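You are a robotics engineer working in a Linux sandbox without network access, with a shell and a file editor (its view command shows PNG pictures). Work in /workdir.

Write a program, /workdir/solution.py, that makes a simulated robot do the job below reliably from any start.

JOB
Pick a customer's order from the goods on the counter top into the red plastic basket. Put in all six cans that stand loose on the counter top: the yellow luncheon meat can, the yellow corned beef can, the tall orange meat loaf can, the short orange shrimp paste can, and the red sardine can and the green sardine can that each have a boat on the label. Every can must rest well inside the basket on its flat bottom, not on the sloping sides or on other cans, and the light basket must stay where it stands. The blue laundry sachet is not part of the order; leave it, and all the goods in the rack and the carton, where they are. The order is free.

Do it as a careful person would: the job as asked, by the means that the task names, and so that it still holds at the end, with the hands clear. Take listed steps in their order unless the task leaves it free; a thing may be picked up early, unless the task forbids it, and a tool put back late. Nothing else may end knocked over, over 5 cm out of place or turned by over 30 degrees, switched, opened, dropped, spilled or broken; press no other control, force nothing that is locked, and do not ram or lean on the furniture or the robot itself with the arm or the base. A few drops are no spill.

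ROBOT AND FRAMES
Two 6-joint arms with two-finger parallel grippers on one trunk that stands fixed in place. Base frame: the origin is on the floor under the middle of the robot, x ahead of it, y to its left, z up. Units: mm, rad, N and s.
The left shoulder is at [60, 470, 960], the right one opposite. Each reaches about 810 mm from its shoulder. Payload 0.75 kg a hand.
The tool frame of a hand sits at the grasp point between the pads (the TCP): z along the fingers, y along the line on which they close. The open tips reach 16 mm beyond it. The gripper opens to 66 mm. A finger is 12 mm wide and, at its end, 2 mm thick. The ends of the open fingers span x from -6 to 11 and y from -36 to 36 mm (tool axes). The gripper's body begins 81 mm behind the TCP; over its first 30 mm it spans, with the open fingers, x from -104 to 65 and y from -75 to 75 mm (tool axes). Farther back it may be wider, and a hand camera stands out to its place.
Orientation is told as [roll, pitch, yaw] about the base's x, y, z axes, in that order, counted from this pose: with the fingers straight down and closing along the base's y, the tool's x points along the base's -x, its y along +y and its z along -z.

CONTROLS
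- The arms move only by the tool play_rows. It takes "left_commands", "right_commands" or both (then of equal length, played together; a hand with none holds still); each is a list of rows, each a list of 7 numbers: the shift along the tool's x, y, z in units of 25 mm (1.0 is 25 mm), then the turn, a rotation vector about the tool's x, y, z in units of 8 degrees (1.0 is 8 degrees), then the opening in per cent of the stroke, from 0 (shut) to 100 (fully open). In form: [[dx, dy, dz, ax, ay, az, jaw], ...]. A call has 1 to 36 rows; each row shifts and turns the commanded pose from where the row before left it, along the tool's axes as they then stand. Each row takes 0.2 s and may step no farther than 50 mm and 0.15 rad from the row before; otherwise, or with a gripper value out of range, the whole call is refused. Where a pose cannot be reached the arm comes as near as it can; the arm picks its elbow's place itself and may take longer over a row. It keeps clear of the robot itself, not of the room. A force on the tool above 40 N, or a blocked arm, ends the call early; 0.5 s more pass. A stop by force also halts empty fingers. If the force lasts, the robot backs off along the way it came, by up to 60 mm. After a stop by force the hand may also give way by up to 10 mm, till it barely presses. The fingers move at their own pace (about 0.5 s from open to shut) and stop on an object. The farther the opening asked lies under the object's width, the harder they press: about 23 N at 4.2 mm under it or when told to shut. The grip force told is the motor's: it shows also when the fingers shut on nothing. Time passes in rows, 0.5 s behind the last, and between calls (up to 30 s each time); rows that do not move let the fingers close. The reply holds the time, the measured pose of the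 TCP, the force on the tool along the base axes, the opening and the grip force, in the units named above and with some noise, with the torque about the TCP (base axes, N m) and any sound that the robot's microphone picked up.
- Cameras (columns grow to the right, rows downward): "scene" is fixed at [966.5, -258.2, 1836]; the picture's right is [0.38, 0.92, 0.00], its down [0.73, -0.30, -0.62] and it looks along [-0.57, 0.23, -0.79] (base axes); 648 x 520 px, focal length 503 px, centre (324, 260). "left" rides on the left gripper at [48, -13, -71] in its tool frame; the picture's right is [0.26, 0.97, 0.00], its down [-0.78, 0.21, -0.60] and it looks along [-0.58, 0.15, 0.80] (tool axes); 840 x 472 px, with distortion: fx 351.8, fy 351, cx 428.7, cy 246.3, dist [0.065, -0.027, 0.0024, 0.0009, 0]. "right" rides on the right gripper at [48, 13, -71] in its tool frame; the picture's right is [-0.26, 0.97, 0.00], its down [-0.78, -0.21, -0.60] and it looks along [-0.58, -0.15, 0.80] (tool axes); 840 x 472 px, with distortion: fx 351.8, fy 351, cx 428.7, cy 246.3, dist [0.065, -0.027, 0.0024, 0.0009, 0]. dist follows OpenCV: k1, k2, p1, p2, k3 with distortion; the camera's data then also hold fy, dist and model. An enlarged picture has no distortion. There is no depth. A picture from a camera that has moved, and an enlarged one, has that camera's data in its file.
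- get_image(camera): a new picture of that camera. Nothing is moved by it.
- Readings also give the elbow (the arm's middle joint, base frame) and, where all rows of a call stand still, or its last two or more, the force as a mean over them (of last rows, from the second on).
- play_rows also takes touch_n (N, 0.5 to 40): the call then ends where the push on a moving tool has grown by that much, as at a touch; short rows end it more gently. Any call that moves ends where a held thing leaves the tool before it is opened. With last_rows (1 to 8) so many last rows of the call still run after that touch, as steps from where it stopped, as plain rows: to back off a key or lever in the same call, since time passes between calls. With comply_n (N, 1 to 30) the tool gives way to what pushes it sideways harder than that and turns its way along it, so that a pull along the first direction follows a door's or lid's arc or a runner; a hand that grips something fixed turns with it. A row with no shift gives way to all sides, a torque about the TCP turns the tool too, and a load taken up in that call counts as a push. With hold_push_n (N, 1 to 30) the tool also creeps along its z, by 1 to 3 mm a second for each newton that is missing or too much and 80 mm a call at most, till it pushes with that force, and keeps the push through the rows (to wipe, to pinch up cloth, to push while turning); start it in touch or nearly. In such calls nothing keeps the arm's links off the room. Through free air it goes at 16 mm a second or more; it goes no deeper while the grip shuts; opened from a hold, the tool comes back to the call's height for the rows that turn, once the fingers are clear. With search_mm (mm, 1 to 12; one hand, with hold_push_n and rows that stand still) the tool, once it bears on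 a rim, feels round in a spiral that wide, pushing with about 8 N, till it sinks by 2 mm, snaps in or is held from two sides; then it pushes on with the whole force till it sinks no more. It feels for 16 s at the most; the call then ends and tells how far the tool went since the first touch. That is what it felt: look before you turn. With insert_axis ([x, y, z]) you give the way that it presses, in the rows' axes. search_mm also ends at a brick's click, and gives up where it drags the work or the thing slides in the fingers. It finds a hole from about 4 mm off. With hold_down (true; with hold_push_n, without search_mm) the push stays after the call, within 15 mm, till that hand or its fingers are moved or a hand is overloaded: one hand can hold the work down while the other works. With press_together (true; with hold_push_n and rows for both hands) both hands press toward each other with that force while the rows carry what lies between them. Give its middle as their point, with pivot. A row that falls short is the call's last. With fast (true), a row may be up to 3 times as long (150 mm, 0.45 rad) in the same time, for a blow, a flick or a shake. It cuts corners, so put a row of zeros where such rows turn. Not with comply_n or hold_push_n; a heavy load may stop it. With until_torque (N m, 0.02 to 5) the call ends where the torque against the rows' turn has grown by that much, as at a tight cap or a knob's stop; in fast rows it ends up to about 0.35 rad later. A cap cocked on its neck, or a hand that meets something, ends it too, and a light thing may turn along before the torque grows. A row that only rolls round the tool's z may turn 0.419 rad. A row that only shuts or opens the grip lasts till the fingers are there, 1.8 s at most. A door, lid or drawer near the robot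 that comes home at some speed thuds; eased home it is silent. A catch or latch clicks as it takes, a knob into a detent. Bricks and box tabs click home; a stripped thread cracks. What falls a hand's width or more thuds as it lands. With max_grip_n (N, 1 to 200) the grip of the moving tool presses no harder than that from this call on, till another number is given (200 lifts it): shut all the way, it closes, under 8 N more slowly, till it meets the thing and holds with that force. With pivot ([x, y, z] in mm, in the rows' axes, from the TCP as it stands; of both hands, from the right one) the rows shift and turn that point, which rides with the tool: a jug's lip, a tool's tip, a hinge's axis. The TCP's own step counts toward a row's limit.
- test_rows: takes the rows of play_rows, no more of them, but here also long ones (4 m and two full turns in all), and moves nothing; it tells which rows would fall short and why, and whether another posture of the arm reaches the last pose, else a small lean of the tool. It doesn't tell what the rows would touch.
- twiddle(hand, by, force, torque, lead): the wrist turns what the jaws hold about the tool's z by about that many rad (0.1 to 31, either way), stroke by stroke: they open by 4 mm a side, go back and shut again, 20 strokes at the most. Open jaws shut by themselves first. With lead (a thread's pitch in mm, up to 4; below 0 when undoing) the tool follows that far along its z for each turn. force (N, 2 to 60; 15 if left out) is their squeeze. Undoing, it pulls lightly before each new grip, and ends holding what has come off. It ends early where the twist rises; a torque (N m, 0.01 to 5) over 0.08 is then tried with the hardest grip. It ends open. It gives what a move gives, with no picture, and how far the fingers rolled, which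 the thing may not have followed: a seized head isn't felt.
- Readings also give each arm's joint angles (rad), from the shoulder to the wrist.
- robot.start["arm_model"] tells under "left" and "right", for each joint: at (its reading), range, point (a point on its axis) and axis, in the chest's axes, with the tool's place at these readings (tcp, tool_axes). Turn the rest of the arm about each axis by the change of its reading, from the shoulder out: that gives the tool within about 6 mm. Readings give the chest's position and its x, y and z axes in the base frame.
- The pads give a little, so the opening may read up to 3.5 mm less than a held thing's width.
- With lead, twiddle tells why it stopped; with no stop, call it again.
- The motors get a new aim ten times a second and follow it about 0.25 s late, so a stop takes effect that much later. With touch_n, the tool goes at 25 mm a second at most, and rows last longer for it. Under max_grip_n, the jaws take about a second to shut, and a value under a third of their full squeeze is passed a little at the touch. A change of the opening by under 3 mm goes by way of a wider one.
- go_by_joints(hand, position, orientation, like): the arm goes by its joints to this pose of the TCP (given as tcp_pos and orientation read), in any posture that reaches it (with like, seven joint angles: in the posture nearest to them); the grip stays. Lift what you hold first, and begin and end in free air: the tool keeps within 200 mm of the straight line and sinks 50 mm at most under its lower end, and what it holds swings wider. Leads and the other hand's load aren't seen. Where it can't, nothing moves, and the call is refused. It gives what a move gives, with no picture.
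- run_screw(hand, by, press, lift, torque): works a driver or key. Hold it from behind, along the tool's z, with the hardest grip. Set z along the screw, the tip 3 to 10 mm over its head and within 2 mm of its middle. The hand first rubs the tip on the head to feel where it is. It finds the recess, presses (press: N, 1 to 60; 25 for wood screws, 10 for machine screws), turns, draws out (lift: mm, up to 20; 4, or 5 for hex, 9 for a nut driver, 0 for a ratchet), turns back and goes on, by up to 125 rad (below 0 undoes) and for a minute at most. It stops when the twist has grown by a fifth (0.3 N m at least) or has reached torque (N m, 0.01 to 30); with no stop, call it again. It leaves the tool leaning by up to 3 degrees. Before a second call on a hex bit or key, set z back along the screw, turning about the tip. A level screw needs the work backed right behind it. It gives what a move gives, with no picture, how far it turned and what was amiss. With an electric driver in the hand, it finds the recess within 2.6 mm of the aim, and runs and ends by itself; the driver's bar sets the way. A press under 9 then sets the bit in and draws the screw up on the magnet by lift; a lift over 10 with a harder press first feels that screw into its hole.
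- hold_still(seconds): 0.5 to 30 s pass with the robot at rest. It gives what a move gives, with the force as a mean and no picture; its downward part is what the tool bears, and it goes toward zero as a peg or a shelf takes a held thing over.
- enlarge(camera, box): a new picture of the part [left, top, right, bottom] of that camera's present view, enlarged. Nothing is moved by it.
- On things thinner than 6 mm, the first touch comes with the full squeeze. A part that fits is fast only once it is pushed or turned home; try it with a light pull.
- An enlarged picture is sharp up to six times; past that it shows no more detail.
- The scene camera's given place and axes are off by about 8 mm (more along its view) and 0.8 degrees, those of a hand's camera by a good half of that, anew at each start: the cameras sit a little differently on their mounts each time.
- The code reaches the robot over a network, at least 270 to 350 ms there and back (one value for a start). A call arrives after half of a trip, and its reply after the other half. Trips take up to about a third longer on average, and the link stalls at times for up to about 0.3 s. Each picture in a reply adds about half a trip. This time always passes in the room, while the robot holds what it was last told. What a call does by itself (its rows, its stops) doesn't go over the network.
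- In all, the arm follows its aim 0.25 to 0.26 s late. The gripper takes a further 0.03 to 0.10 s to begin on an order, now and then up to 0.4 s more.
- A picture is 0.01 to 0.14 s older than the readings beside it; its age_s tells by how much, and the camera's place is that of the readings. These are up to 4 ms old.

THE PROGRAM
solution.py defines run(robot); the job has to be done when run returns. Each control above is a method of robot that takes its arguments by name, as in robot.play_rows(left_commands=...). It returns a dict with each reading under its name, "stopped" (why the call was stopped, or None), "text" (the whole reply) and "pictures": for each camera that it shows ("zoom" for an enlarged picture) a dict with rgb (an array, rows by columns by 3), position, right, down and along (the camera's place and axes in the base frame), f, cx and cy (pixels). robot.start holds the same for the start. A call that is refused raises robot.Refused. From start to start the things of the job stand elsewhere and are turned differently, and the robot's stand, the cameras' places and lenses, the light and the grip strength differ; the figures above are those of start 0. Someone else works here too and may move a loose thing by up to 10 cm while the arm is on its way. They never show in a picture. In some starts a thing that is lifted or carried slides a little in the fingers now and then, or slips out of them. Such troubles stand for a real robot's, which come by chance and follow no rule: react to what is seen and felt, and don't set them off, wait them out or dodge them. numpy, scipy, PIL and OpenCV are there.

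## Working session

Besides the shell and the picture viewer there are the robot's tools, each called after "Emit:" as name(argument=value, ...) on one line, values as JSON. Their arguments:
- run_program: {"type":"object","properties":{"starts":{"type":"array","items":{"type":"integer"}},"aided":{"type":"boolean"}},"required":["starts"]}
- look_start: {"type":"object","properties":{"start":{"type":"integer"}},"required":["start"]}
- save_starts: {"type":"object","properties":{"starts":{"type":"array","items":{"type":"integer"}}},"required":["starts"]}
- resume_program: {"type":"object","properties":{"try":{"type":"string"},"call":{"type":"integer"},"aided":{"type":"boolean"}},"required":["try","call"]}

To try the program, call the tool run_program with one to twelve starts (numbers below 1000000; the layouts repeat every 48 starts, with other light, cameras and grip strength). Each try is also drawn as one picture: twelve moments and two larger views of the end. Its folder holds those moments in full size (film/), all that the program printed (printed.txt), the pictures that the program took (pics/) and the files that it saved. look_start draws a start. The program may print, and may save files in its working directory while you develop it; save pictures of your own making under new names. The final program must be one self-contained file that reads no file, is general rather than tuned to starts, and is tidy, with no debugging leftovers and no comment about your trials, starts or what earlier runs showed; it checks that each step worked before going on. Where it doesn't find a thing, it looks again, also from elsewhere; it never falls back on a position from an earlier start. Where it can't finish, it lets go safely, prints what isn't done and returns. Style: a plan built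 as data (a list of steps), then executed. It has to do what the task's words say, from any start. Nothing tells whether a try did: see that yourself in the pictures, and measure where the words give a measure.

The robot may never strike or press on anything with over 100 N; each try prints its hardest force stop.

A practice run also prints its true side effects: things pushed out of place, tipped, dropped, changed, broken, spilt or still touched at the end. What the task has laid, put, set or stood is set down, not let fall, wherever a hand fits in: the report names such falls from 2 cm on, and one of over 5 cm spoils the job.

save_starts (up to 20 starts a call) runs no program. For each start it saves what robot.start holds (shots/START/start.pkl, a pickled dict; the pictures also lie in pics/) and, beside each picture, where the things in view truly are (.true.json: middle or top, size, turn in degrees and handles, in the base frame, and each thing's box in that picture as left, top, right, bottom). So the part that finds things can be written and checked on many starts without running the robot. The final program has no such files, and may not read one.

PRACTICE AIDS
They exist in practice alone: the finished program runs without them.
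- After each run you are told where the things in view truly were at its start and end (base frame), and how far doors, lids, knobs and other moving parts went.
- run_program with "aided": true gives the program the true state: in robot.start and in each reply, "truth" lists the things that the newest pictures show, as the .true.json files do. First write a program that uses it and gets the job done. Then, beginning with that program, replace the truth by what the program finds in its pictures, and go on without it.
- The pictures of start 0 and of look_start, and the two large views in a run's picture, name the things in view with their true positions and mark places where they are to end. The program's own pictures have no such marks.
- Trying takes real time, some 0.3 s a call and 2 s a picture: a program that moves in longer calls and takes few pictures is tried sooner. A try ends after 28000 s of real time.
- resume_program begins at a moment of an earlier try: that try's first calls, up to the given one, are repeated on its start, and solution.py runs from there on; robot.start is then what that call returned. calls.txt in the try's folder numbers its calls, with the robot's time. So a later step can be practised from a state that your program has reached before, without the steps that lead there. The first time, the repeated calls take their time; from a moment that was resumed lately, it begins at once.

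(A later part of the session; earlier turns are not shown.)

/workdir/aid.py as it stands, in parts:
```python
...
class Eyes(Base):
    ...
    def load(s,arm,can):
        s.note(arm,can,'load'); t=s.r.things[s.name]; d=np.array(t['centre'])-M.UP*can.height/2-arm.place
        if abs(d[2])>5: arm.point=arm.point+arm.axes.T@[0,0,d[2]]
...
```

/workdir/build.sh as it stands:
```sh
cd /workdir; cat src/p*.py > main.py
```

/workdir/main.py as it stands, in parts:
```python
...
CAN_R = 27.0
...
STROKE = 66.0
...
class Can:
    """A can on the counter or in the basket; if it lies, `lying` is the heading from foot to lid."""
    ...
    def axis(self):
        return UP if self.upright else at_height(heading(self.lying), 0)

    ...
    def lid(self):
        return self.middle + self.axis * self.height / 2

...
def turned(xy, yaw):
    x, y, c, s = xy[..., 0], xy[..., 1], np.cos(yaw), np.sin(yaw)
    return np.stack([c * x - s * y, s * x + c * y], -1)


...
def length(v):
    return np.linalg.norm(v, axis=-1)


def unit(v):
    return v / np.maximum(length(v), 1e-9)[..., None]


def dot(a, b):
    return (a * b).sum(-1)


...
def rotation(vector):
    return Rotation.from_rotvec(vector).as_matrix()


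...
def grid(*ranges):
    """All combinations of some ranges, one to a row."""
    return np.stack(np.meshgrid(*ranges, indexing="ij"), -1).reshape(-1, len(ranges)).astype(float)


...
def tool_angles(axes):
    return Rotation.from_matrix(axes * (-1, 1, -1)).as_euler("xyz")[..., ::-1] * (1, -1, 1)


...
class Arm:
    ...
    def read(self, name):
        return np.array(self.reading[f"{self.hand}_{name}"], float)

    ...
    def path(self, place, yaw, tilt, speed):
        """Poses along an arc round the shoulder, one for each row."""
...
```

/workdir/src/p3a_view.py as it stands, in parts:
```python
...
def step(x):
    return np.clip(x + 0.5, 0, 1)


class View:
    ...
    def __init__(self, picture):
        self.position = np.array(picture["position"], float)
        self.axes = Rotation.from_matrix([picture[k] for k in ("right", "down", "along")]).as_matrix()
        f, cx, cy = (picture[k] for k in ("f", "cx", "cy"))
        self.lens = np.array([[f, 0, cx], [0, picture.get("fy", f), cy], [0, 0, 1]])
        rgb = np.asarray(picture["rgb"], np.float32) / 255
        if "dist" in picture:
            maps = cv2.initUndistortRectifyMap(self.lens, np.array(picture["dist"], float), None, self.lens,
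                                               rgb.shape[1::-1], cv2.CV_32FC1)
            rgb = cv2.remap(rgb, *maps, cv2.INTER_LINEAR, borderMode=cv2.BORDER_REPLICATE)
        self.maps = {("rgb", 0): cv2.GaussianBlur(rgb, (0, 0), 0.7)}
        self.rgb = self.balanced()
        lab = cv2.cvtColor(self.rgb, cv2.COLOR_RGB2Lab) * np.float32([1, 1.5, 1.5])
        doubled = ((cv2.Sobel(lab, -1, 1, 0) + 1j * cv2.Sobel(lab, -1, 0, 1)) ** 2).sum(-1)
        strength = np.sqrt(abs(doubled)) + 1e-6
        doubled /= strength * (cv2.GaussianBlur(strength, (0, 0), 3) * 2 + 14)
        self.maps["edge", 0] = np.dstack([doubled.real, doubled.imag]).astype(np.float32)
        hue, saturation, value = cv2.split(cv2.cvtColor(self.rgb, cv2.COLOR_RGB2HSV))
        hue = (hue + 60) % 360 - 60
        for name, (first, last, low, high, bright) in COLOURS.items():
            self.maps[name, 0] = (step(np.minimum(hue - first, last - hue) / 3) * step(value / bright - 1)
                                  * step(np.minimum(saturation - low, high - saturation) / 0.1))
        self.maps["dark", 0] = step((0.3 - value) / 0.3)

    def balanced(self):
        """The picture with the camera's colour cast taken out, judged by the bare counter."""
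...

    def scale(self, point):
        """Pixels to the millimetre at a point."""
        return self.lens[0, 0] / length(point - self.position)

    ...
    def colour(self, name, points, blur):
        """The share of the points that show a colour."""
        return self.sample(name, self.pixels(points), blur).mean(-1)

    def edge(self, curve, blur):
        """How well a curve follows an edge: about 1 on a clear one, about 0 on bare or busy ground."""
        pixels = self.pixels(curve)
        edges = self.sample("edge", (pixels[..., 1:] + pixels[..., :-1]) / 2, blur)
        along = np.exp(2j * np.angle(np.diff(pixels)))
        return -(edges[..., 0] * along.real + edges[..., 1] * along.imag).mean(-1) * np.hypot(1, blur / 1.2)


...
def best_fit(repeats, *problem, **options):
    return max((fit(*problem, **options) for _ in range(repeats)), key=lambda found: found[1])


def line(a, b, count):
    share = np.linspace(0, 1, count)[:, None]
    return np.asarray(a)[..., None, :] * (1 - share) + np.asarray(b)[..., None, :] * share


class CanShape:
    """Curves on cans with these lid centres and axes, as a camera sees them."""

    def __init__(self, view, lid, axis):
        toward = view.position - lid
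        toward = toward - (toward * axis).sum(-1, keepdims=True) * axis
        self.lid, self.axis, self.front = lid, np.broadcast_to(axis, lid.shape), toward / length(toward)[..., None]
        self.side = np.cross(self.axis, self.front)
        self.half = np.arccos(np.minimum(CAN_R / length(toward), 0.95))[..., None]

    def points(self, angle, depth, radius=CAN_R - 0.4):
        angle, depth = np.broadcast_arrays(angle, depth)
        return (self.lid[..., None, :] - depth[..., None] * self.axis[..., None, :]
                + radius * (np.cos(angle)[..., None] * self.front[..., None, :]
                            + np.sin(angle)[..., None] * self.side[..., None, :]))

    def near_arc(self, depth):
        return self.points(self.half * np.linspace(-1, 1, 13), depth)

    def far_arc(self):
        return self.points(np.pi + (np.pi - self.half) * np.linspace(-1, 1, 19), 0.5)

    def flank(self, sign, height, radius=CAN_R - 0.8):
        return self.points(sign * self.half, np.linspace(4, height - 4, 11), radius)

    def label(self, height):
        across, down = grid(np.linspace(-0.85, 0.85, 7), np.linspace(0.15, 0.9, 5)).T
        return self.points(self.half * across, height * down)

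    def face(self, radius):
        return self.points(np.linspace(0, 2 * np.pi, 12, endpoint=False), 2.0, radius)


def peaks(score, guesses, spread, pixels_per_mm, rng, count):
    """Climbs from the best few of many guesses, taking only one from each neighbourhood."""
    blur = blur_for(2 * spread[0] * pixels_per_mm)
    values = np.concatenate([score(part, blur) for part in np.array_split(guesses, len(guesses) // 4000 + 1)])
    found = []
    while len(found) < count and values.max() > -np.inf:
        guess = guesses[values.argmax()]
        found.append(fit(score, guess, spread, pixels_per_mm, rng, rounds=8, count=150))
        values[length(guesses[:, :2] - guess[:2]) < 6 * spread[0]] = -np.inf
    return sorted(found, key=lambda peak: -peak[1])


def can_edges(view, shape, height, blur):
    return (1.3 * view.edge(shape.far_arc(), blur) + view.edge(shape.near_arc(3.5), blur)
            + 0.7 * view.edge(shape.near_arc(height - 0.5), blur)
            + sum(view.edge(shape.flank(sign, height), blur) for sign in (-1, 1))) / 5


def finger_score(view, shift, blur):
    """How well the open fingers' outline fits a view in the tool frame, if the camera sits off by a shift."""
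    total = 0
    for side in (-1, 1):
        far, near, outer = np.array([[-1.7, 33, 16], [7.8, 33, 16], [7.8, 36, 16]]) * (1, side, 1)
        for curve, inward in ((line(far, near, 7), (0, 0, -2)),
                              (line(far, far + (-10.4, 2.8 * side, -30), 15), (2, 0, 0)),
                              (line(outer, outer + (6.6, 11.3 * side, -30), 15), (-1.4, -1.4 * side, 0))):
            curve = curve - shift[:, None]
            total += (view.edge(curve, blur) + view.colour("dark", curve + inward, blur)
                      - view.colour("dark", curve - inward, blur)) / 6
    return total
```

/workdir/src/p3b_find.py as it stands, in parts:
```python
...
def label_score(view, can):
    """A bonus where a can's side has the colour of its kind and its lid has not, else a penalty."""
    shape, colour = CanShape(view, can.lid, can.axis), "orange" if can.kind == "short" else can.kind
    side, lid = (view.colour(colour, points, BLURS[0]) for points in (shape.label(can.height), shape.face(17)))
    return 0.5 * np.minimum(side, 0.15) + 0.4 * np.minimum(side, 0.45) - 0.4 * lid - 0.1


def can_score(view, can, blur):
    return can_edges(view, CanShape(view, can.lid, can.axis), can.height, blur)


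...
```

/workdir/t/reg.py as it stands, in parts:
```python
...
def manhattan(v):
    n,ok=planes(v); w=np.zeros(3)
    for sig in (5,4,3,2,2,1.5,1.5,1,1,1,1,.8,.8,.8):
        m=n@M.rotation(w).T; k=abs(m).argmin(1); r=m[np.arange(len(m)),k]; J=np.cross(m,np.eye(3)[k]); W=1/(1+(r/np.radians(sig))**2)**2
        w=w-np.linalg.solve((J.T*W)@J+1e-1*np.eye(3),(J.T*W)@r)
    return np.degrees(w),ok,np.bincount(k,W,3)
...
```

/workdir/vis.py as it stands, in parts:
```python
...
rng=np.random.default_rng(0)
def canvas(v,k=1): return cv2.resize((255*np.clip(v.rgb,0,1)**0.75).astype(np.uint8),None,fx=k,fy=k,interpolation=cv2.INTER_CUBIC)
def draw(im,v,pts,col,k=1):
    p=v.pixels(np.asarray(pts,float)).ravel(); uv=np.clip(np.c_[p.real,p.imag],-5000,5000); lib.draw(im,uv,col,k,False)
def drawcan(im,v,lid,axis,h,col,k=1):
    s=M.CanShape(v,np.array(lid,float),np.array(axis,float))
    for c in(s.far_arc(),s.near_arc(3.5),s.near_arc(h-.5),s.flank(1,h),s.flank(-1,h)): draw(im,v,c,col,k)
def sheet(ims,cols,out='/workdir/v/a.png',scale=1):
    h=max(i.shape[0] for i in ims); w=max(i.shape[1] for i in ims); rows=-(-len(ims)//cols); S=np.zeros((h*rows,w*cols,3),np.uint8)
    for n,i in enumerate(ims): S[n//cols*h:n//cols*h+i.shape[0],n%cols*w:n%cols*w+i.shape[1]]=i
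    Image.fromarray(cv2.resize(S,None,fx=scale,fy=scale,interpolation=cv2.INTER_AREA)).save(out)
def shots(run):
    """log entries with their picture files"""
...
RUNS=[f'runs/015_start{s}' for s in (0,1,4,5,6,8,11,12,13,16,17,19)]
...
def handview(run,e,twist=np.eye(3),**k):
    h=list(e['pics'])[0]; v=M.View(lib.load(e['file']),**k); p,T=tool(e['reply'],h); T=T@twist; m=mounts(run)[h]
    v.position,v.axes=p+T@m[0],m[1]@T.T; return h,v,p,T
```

View /workdir/v/a.png

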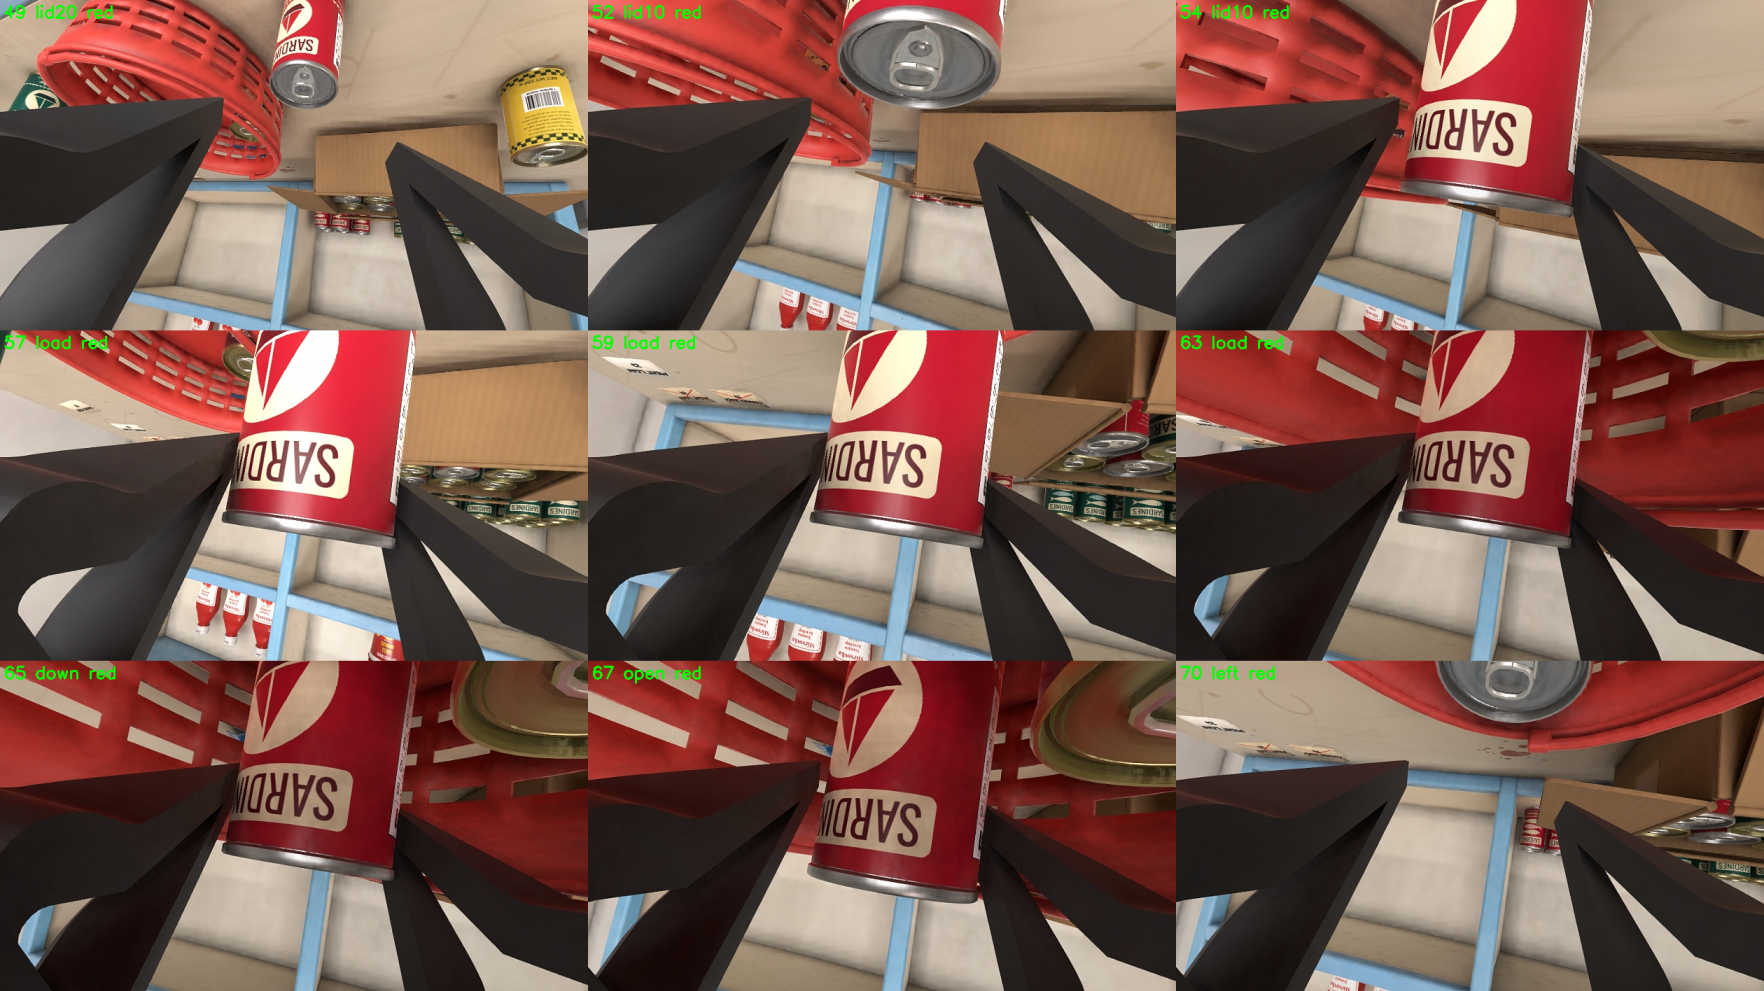

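```bash
cd /workdir && python3 - <<'E'
import re
p='src/p3a_view.py'; s=open(p).read()
a=s.index('class CanShape:'); b=s.index('def peaks(')
s=s[:a]+'''class CanShape:
    """Curves on cans with these lid centres and axes, measured from the end that a camera faces."""

    def __init__(self, view, lid, axis, height):
        over = dot(view.position - lid, axis)[..., None]
        toward = view.position - lid - over * axis
        self.flipped, self.open = over < -height, (over > 0) | (over < -height)
        self.end, self.axis = lid - self.flipped * height * axis, np.where(self.flipped, -axis, axis)
        self.height, self.front = height, unit(toward)
        self.side = np.cross(self.axis, self.front)
        self.half = np.arccos(np.minimum(CAN_R / length(toward), 0.95))[..., None]

    def points(self, angle, depth, radius=CAN_R - 0.4):
        angle, depth = np.broadcast_arrays(angle, depth)
        return (self.end[..., None, :] - depth[..., None] * self.axis[..., None, :]
                + radius * (np.cos(angle)[..., None] * self.front[..., None, :]
                            + np.sin(angle)[..., None] * self.side[..., None, :]))

    def near_arc(self, depth):
        return self.points(self.half * np.linspace(-1, 1, 13), depth)

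    def crest(self):
        """The outline of the nearer end against what lies behind it."""
        along = np.linspace(-1, 1, 19)
        return self.points(np.where(self.open, np.pi + (np.pi - self.half) * along, self.half * along), 0.5)

    def flank(self, sign):
        return self.points(sign * self.half, np.linspace(4, self.height - 4, 11), CAN_R - 0.8)

    def label(self):
        across, down = grid(np.linspace(-0.85, 0.85, 7), np.linspace(0.15, 0.9, 5)).T
        return self.points(self.half * across, self.height * down)

    def face(self, radius, count=12):
        return self.points(np.linspace(0, 2 * np.pi, count), 2.0, radius)

    def outline(self):
        """The curves that show as edges, each with its weight."""
        return [(self.crest(), 0.26), (self.near_arc(3.5), 0.2), (self.near_arc(self.height - 0.5), 0.14),
                (self.flank(-1), 0.2), (self.flank(1), 0.2)]


'''+s[b:]
a=s.index('def can_edges('); b=s.index('def finger_score(')
s=s[:a]+'''def can_edges(view, lid, axis, height, blur):
    return sum(weight * view.edge(curve, blur) for curve, weight in CanShape(view, lid, axis, height).outline())


'''+s[b:]
a=s.index('def finger_score(')
s=s[:a]+'''def finger_edges(opening, reach):
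    """For either finger, the ends of its outline's edges in the tool frame: (finger, edge, end, xyz)."""
    far, near, outer = np.array([[-1.7, 0, 16], [7.8, 0, 16], [7.8, 3, 16]]) + (0, opening / 2, 0)
    edges = np.array([(far, near), (far, far + np.multiply((-0.347, 0.093, -1), reach)),
                      (outer, outer + np.multiply((0.22, 0.377, -1), reach))])
    return np.array([edges * (1, side, 1) for side in (-1, 1)])


def finger_score(view, shift, blur):
    """How well the open fingers' outline fits a view in the tool frame, if the camera sits off by a shift."""
    total = 0
    for side, edges in zip((-1, 1), finger_edges(STROKE, 30)):
        for ends, inward in zip(edges, ((0, 0, -2), (2, 0, 0), (-1.4, -1.4 * side, 0))):
            curve = line(*ends, 13) - shift[:, None]
            total += (view.edge(curve, blur) + view.colour("dark", curve + inward, blur)
                      - view.colour("dark", curve - inward, blur)) / 6
    return total


'''
s=s.replace('''    def scale(self, point):''','''    def ignore(self, corners):
        """Wipes the edges of something in the way, given its corners."""
        pixels = self.pixels(corners)
        hull = cv2.convexHull(np.int32(np.c_[pixels.real, pixels.imag]))
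        cv2.fillConvexPoly(self.maps["edge", 0], hull, (0, 0))
        cv2.polylines(self.maps["edge", 0], [hull], True, (0, 0), 9)

    def scale(self, point):''')
open(p,'w').write(s)
p='src/p3b_find.py'; s=open(p).read()
s=s.replace("CanShape(view, can.lid, can.axis), \"orange\"","CanShape(view, can.lid, can.axis, can.height), \"orange\"").replace("shape.label(can.height)","shape.label()").replace("can_edges(view, CanShape(view, can.lid, can.axis), can.height, blur)","can_edges(view, can.lid, can.axis, can.height, blur)")
open(p,'w').write(s)
p='vis.py'; s=open(p).read()
s=s.replace("s=M.CanShape(v,np.array(lid,float),np.array(axis,float))\n    for c in(s.far_arc(),s.near_arc(3.5),s.near_arc(h-.5),s.flank(1,h),s.flank(-1,h)): draw(im,v,c,col,k)","s=M.CanShape(v,np.array(lid,float),np.array(axis,float),h)\n    for c,_ in s.outline(): draw(im,v,c,col,k)")
s=s.replace("v.position,v.axes=p+T@m[0],m[1]@T.T; return h,v,p,T","""v.position,v.axes=p+T@m[0],m[1]@T.T
    for f in M.finger_edges(e['reply'][h+'_grip_width'],62): v.ignore(p+f.reshape(-1,3)@T.T)
    return h,v,p,T
def twists(run):
    f=f'/workdir/{run}/twists.pkl'
    if not os.path.exists(f):
        sys.path.insert(0,'/workdir/t'); import reg; out={}
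        for e in shots(run):
            if e['tag']=='calibrate':
                h,v,p,T=handview(run,e); w,_,_=reg.manhattan(v); out[h]=M.rotation(np.radians(w)@T)
        pickle.dump(out,open(f,'wb'))
    return pickle.load(open(f,'rb'))
def truecan(e):
    n=e['tag'].split(' ',1)[1]; t=e['things'][n]; c=M.Can(dev.KIND.get(n,n),np.array(t['centre'][:2])); return c,np.array(t['centre'])+M.UP*c.height/2,t""")
open(p,'w').write(s)
E
sh build.sh; cat > t/loc.py <<'E'
import sys,time; sys.path.insert(0,'/workdir')
from vis import *
def locate(v,lid,axis,h,doubt):
    def sc(q,b): return M.can_edges(v,q[:,:3],M.unit(axis+np.c_[q[:,3:],np.zeros(len(q))]),h,b)
    return M.best_fit(3,sc,np.r_[lid,0,0],(doubt,doubt,4,.02,.02),v.scale(lid),rng,rounds=14,count=300)
R=[];ims=[]
for run in RUNS[int(sys.argv[1])::2]:
    tw=twists(run)
    for e in shots(run):
        if not e['tag'].startswith('lid'): continue
        h=list(e['pics'])[0]; h,v,p,T=handview(run,e,tw[h]); c,lid,t=truecan(e)
        if t['tilt']>3: continue
        d=8 if e['tag'].startswith('lid20') else 4; t0=time.time()
        q,s=locate(v,lid+rng.normal(size=3)*(d*.6,d*.6,2),M.UP,c.height,d); yaw=M.tool_angles(T)[0]
        err=np.r_[M.turned((q[:3]-lid)[:2],-yaw),q[2]-lid[2]]; R.append((run,e['n'],e['tag'],p[2]-lid[2],err,s,np.degrees(q[3:])))
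        print(run[9:],e['n'],h[0],e['tag'][:12].ljust(12),'up %4.0f'%(p[2]-lid[2]),'tilt %2.0f'%np.degrees(M.tool_angles(T)[1]),err,np.degrees(q[3:]),'%.2f'%s,'%.1fs'%(time.time()-t0),flush=True)
pickle.dump(R,open('v/loc%s.pkl'%sys.argv[1],'wb'))
E
export OMP_NUM_THREADS=1 OPENBLAS_NUM_THREADS=1; (python3 t/loc.py 0 > v/l0.txt 2>&1 & python3 t/loc.py 1 > v/l1.txt 2>&1; wait); head -60 v/l0.txt; tail -3 v/l1.txt
```

```text
start0 20 r lid20 shrimp up  125 tilt 34 [-0.1  0.5 -4.2] [0.3 0.2] 0.67 0.6s
start0 23 r lid10 shrimp up   31 tilt 41 [ 0.6  0.4 -2.3] [-0.2  0.3] 0.53 0.6s
start0 25 r lid10 shrimp up  -14 tilt 41 [ 1.4  0.7 -2.1] [0.6 0.3] 0.72 0.6s
start0 44 l lid20 shrimp up  120 tilt 48 [ 0.2 11.8 -0.4] [-0.3 -0.3] 0.27 0.7s
start0 47 l lid10 shrimp up   35 tilt 54 [ 4.5  9.3 -2.5] [-1.3 -0.2] 0.46 0.6s
start0 49 l lid10 shrimp up   -1 tilt 55 [4.7 9.4 0.6] [-1.4 -0.2] 0.59 0.8s
start0 51 l lid10 shrimp up  -23 tilt 54 [ 4.2  8.5 -1.6] [-0.7 -0.8] 0.64 0.7s
start0 53 l lid10 shrimp up  -15 tilt 54 [ 5.1  8.7 -1.6] [-0.7 -0.8] 0.68 0.8s
start0 77 l lid20 red    up   94 tilt 35 [ 1.5  4.7 -3. ] [-0.6 -0.6] 0.64 0.8s
start0 80 l lid10 red    up   29 tilt 36 [ 1.7  2.8 -3.3] [-0.7 -0.6] 0.52 0.8s
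start0 82 l lid10 red    up  -12 tilt 36 [ 1.7  2.5 -3.2] [-1.2 -0.9] 0.63 0.7s
start0 106 r lid20 meat l up   93 tilt 34 [ 1.   1.8 -4.5] [0.9 0.2] 0.67 0.7s
start0 109 r lid10 meat l up   30 tilt 53 [ 1.7  2.7 -2.2] [ 0.2 -0.2] 0.43 0.8s
start0 111 r lid10 meat l up  -14 tilt 53 [ 3.5  3.  -0.9] [ 0.3 -0.6] 0.57 0.8s
start0 137 l lid20 lunche up   94 tilt 29 [ 0.9  1.9 -4.3] [ 0.7 -0.5] 0.60 0.7s
start0 140 l lid10 lunche up   30 tilt 29 [ 0.2  3.  -3.5] [ 0.7 -0. ] 0.45 0.9s
start0 142 l lid10 lunche up  -14 tilt 29 [ 2.   2.6 -4.3] [-0.8  0.9] 0.62 0.6s
start0 166 l lid20 corned up   95 tilt 11 [ 1.1  0.7 -4.5] [0.1 0.2] 0.71 0.6s
start0 169 l lid10 corned up   30 tilt 11 [ 0.2  0.6 -0.7] [-0.5 -0.2] 0.65 0.6s
start0 171 l lid10 corned up  -14 tilt 11 [ 0.2  0.6 -0.8] [-0.7 -0.2] 0.74 0.7s
start0 183 l lid20 corned up   93 tilt 11 [ 1.8  0.7 -3.5] [-0.2  0.2] 0.70 0.8s
start0 186 l lid10 corned up   30 tilt 11 [ 0.5  0.9 -1. ] [-0.5 -0.1] 0.67 0.6s
start0 188 l lid10 corned up  -14 tilt 11 [ 0.6  0.8 -1.1] [-0.7 -0.2] 0.74 0.6s
start0 211 r lid20 green  up   91 tilt 28 [ 0.1 -0.8 -3.7] [0.7 0.4] 0.65 0.6s
start0 214 r lid10 green  up   31 tilt 28 [ 0.  -1.3 -1.3] [0.3 0.1] 0.48 0.9s
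start0 216 r lid10 green  up  -16 tilt 28 [ 0.8 -1.4 -1.8] [-0.2 -0.4] 0.51 0.9s
start4 20 r lid20 shrimp up  125 tilt 35 [ 5.7 -9.2 -3.6] [0.8 1.3] 0.68 0.6s
start4 23 r lid10 shrimp up   30 tilt 47 [ 5.5 -5.3 -3.1] [0.6 1.5] 0.53 1.1s
start4 25 r lid10 shrimp up  -14 tilt 47 [ 5.5 -4.7 -1.9] [0.8 1.5] 0.65 0.6s
start4 48 r lid20 green  up   93 tilt 35 [ 0.9 -0.9 -2. ] [-0.5 -1.3] 0.60 0.8s
start4 51 r lid10 green  up   31 tilt 53 [ 0.4 -3.5 -1.7] [-0.6 -1.6] 0.44 1.5s
start4 53 r lid10 green  up  -14 tilt 53 [ 2.3 -3.3 -1.2] [-0.3 -1. ] 0.52 1.2s
start4 80 l lid20 lunche up   93 tilt 34 [  0.9 -10.8   3.7] [0.  0.9] 0.62 0.8s
start4 83 l lid10 lunche up   31 tilt 53 [ -6.8 -11.9   3.7] [0.2 1.1] 0.44 0.8s
start4 85 l lid10 lunche up   11 tilt 56 [ 5.7 -7.7  0.8] [ 0.6 -0.5] 0.36 0.7s
start4 87 l lid10 lunche up   11 tilt 57 [ -2.7 -10.7   0.1] [0.2 0.1] 0.36 0.6s
start4 89 l lid10 lunche up   11 tilt 57 [ 6.3 -8.1 -0.7] [-0.8  0.2] 0.38 0.6s
start4 100 l lid20 lunche up   93 tilt 34 [  1.  -10.6   4.1] [0.2 0.8] 0.64 0.7s
start4 103 l lid10 lunche up   31 tilt 53 [ 2.8 -8.9  0.3] [-1.   1.2] 0.31 0.6s
start4 105 l lid10 lunche up   11 tilt 56 [ 8.8 -7.6 -0.6] [ 0.6 -0.6] 0.43 0.7s
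start4 107 l lid10 lunche up   11 tilt 57 [ 7.4 -6.8 -0.7] [-0.6  0.6] 0.42 0.7s
start4 109 l lid10 lunche up   11 tilt 57 [ 7.6 -7.  -0.7] [-0.7  0.7] 0.42 0.7s
start4 120 l lid20 lunche up   93 tilt 34 [ 3.3 -0.1 -0.5] [-0.3 -0.8] 0.63 0.6s
start4 123 l lid10 lunche up   30 tilt 53 [-3.6  0.3  1.7] [-0.2 -1.6] 0.49 0.6s
start4 125 l lid10 lunche up  -13 tilt 53 [-4.7 -0.5 -0.4] [ 0.5 -2.3] 0.57 0.7s
start4 149 l lid20 corned up   93 tilt 34 [ 3.9 -4.9  1.5] [-0.5 -0.5] 0.59 0.6s
start4 152 l lid10 corned up   31 tilt 35 [ 0.4 -4.1  3.9] [0.2 0. ] 0.53 0.6s
start4 154 l lid10 corned up  -14 tilt 35 [-0.7 -4.4  4.7] [-0.9  0.4] 0.64 0.6s
start4 177 l lid20 red    up   92 tilt 20 [ 3.5 -3.6 -0. ] [-0.8  0.2] 0.74 0.7s
start4 180 l lid10 red    up   27 tilt 19 [ 3.  -3.9  2.2] [-0.6  0.1] 0.66 0.7s
start4 182 l lid10 red    up  -14 tilt 19 [ 1.8 -3.8  2.7] [-1.1  0.5] 0.71 0.6s
start4 205 r lid20 meat l up   92 tilt 20 [ 1.  -0.6 -4. ] [ 0.  -0.3] 0.67 0.6s
start4 208 r lid10 meat l up   30 tilt 20 [ 0.5 -2.  -2.3] [ 0.1 -0.1] 0.58 0.6s
start4 210 r lid10 meat l up  -13 tilt 20 [-0.5 -2.1 -1.6] [-0.6 -0.1] 0.63 0.6s
start6 20 r lid20 shrimp up  125 tilt 34 [ 0.9 -1.4 -0.3] [ 0.  -0.4] 0.65 0.7s
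start6 23 r lid10 shrimp up   25 tilt 40 [-0.6 -0.7  3.6] [-0.6  0.1] 0.56 0.6s
start6 25 r lid10 shrimp up  -12 tilt 41 [-0.7 -1.   3.8] [-0.   0.3] 0.61 0.6s
start6 45 l lid20 shrimp up  122 tilt 35 [  5.4 -14.3   6.1] [-0.1  1.3] 0.66 0.6s
start6 48 l lid10 shrimp up   31 tilt 41 [ -0.6 -11.4   7.1] [-0.8  1.4] 0.52 0.5s
start6 50 l lid10 shrimp up   19 tilt 45 [ -1.6 -14.    6.6] [-1.  -1.6] 0.57 0.5s
start19 301 r lid20 green  up   90 tilt 28 [1.2 6.5 4.1] [0.5 0.5] 0.63 0.5s
start19 304 r lid10 green  up   31 tilt 28 [0.2 5.5 7.1] [0.2 0.2] 0.42 0.5s
start19 306 r lid10 green  up  -14 tilt 28 [0.2 4.4 7. ] [-0.8 -0.6] 0.60 0.5s
```

```bash
cd /workdir && cat > t/locv.py <<'E'
import sys; sys.path.insert(0,'/workdir')
from vis import *
R=pickle.load(open('v/loc0.pkl','rb'))+pickle.load(open('v/loc1.pkl','rb'))
S=np.array([r[5] for r in R]); print(len(R),np.percentile(S,[0,1,5,25,50,75]).round(2).tolist())
# consistency between successive looks
D=[]
for a,b in zip(R,R[1:]):
    if a[0]==b[0] and b[2].startswith('lid10') and b[1]-a[1]<=4: D.append((a[2][:5],b[4]-a[4],b))
for k in('lid20','lid10'):
    d=np.array([x[1] for x in D if x[0]==k]); print(k,d.mean(0),d.std(0),abs(d).max(0))
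pick=sorted(R,key=lambda r:r[5])[:8]+[x[2] for x in sorted(D,key=lambda x:-M.length(x[1]))[:4]]
ims=[]
for run,n,tag,up,err,s,lean in pick:
    e=[e for e in shots(run) if e['n']==n][0]; h=list(e['pics'])[0]; h,v,p,T=handview(run,e,twists(run)[h]); c,lid,t=truecan(e); yaw=M.tool_angles(T)[0]
    im=canvas(v); drawcan(im,v,lid+np.r_[M.turned(err[:2],yaw),err[2]],M.unit(np.r_[np.radians(lean),1]),c.height,(0,255,0))
    im[(v.maps['edge',0]==0).all(-1)]//=np.uint8([1,2,1])
    cv2.putText(im,'%s %d %s %.2f'%(run[9:],n,tag[:12],s),(5,25),0,0.8,(0,255,255),2); ims.append(im)
sheet(ims,3,scale=.7)
E
python3 t/locv.py
```

```text
430 [0.0, 0.0, 0.2, 0.43, 0.55, 0.62]
lid20 [-1.4 -0.1  1.4] [3.  3.5 2.1] [10.4 12.9 11.5]
lid10 [ 0.1 -0.3  0.2] [2.4 2.7 1.7] [12.5 13.1  7.4]
```

View /workdir/v/a.png

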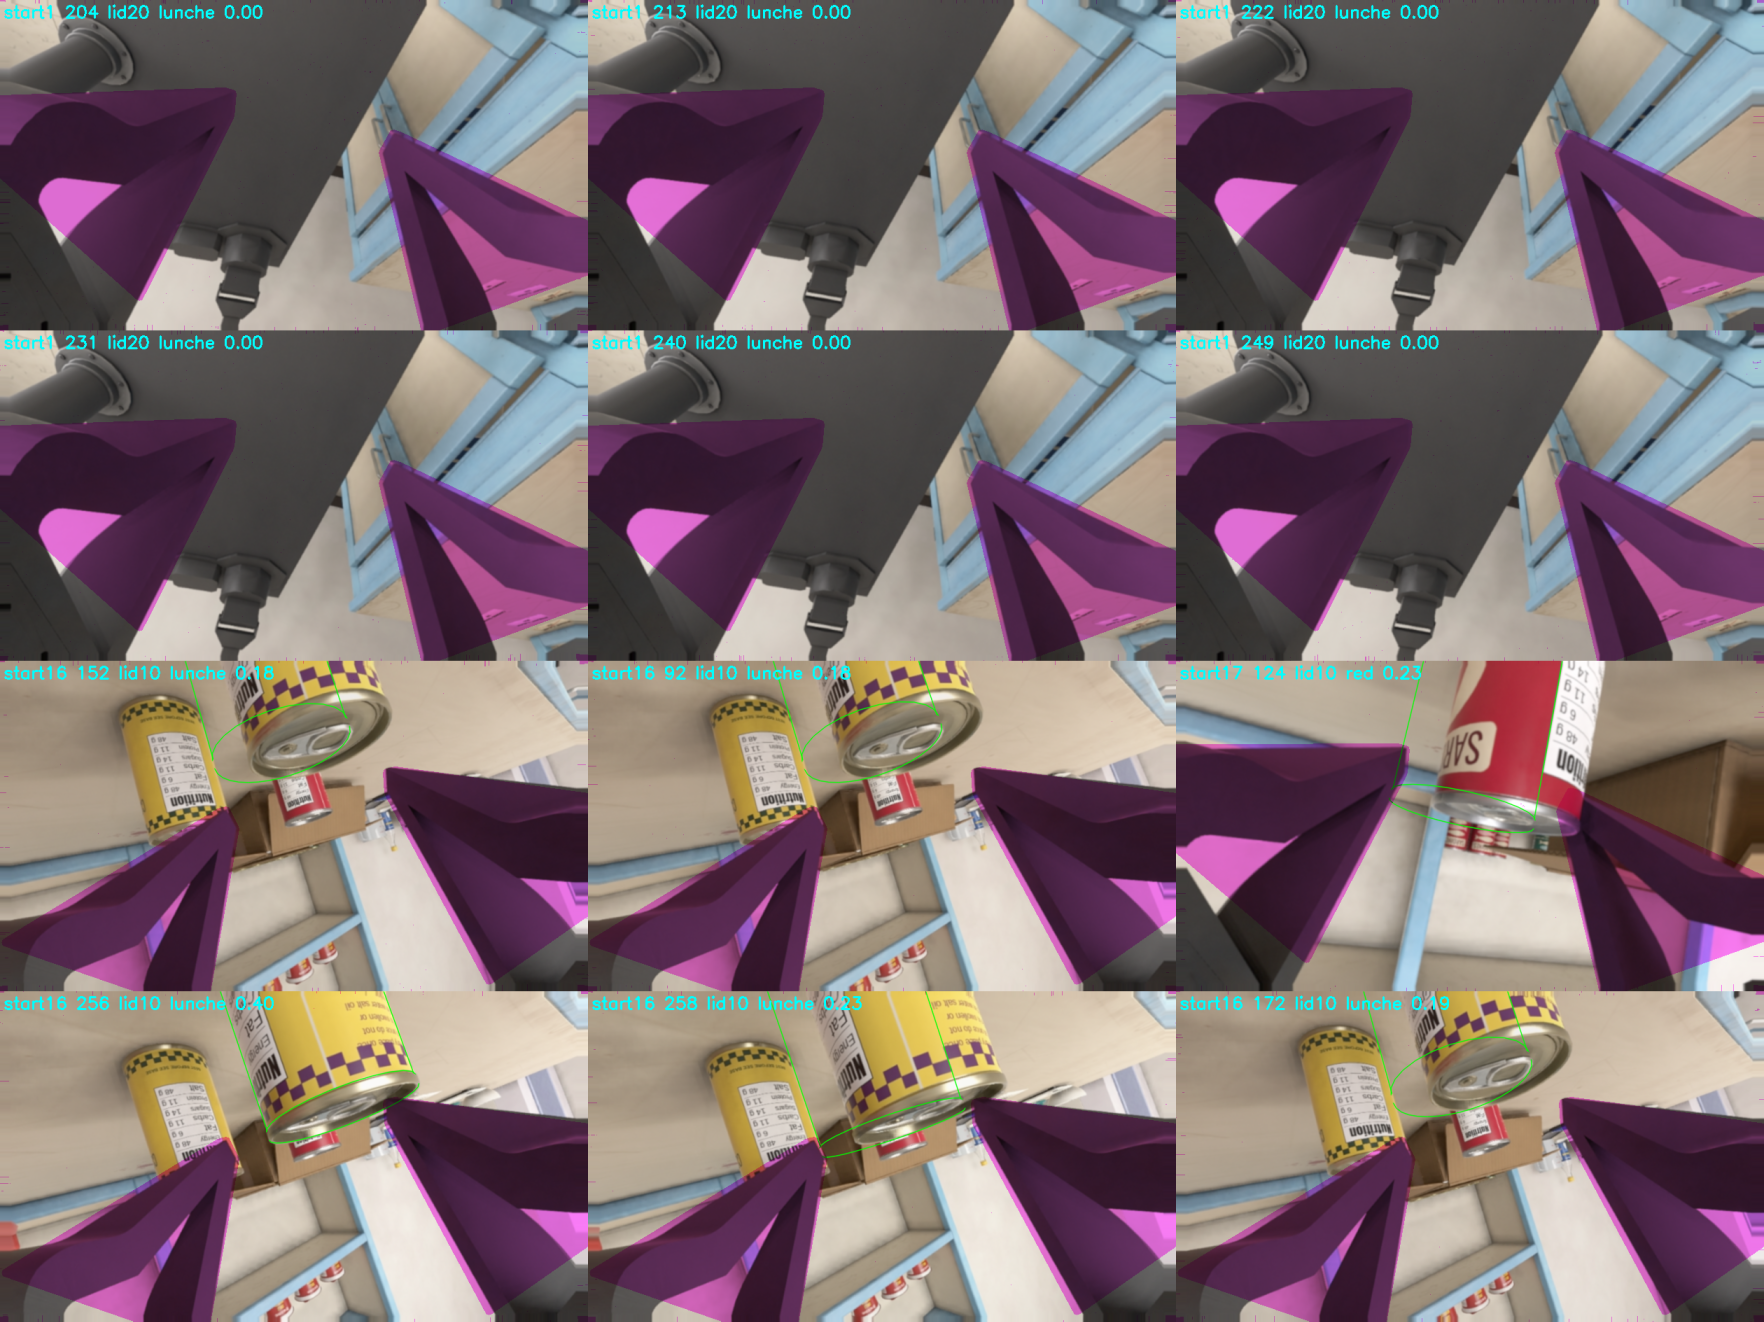

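```bash
cd /workdir && python3 - <<'E'
p='src/p3a_view.py'; s=open(p).read()
s=s.replace('''        self.maps["dark", 0] = step((0.3 - value) / 0.3)
''','''        self.maps["dark", 0] = step((0.3 - value) / 0.3)
        self.maps["open", 0] = np.ones_like(value)
''')
s=s.replace('''        cv2.fillConvexPoly(self.maps["edge", 0], hull, (0, 0))
        cv2.polylines(self.maps["edge", 0], [hull], True, (0, 0), 9)
''','''        for name in ("edge", "open"):
            cv2.fillConvexPoly(self.maps[name, 0], hull, (0, 0))
            cv2.polylines(self.maps[name, 0], [hull], True, (0, 0), 9)
''').replace('"""Wipes the edges of something in the way, given its corners."""','"""Blanks out something that is in the way, given its corners."""')
open(p,'w').write(s)
p='src/p3b_find.py'; s=open(p).read()
s+='''def pinpoint(view, lid, axis, height, doubt, sway, rng):
    """The lid and the axis of a can close by, from a guess at both, and the clearness of its outline."""
    def score(tries, blur):
        return can_edges(view, tries[:, :3], unit(tries[:, 3:]), height, blur)

    guess, spread, scale = np.r_[lid, axis], np.r_[doubt, sway], view.scale(lid)
    fine = np.minimum(spread, np.repeat((2.0, 0.06), 3))
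    rough = peaks(score, guess + spread * rng.normal(size=(5000, 6)), fine, scale, rng, 4)[0][0]
    best, value = best_fit(2, score, rough, fine, scale, rng, rounds=10, count=250)
    lid, axis = best[:3], unit(best[3:])
    shown = sum(weight * view.colour("open", curve, 0) for curve, weight in CanShape(view, lid, axis, height).outline())
    return lid, axis, value / max(shown, 0.5)


'''
open(p,'w').write(s)
E
sh build.sh; cat > t/loc.py <<'E'
import sys,time; sys.path.insert(0,'/workdir')
from vis import *
R=[];ims=[]
for run in RUNS[int(sys.argv[1])::2]:
    tw=twists(run)
    for e in shots(run):
        if not e['tag'].startswith('lid'): continue
        h=list(e['pics'])[0]; h,v,p,T=handview(run,e,tw[h]); c,lid,t=truecan(e)
        if t['tilt']>3 or lid[2]<900 or M.length(lid-p)>250: continue
        first=e['tag'].startswith('lid20'); t0=time.time()
        g=lid+rng.normal(size=3)*(3,3,0) if first else lid+last
        q,ax,s=M.pinpoint(v,g,M.UP,c.height,(10,10,4) if first else (4,4,3),(.015,.015,.001),rng); yaw=M.tool_angles(T)[0]; last=q-lid
        err=np.r_[M.turned((q[:3]-lid)[:2],-yaw),q[2]-lid[2]]; R.append((run,e['n'],e['tag'],p[2]-lid[2],err,s,np.degrees(ax[:2])))
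        print(run[9:],e['n'],h[0],e['tag'][:12].ljust(12),'up %4.0f'%(p[2]-lid[2]),'tilt %2.0f'%np.degrees(M.tool_angles(T)[1]),err,np.degrees(ax[:2]),'%.2f'%s,'%.1fs'%(time.time()-t0),flush=True)
pickle.dump(R,open('v/loc%s.pkl'%sys.argv[1],'wb'))
E
export OMP_NUM_THREADS=1 OPENBLAS_NUM_THREADS=1; (python3 t/loc.py 0 > v/l0.txt 2>&1 & python3 t/loc.py 1 > v/l1.txt 2>&1; wait); tail -3 v/l1.txt; python3 t/locv.py
```

```text
start19 301 r lid20 green  up   90 tilt 28 [3.3 6.3 2.1] [-0.7 -1.5] 0.64 0.4s
start19 304 r lid10 green  up   31 tilt 28 [5.5 5.2 3.3] [-0.7  0.8] 0.58 0.4s
start19 306 r lid10 green  up  -14 tilt 28 [0.1 4.4 7. ] [-0.8 -0.6] 0.73 0.4s
424 [0.46, 0.5, 0.57, 0.63, 0.68, 0.73]
lid20 [-1.2  0.8  1.6] [4.  1.9 1.8] [11.4  6.4  8.2]
lid10 [-0.3 -0.1  0.5] [3.4 1.  1.6] [18.1  6.   7. ]
```

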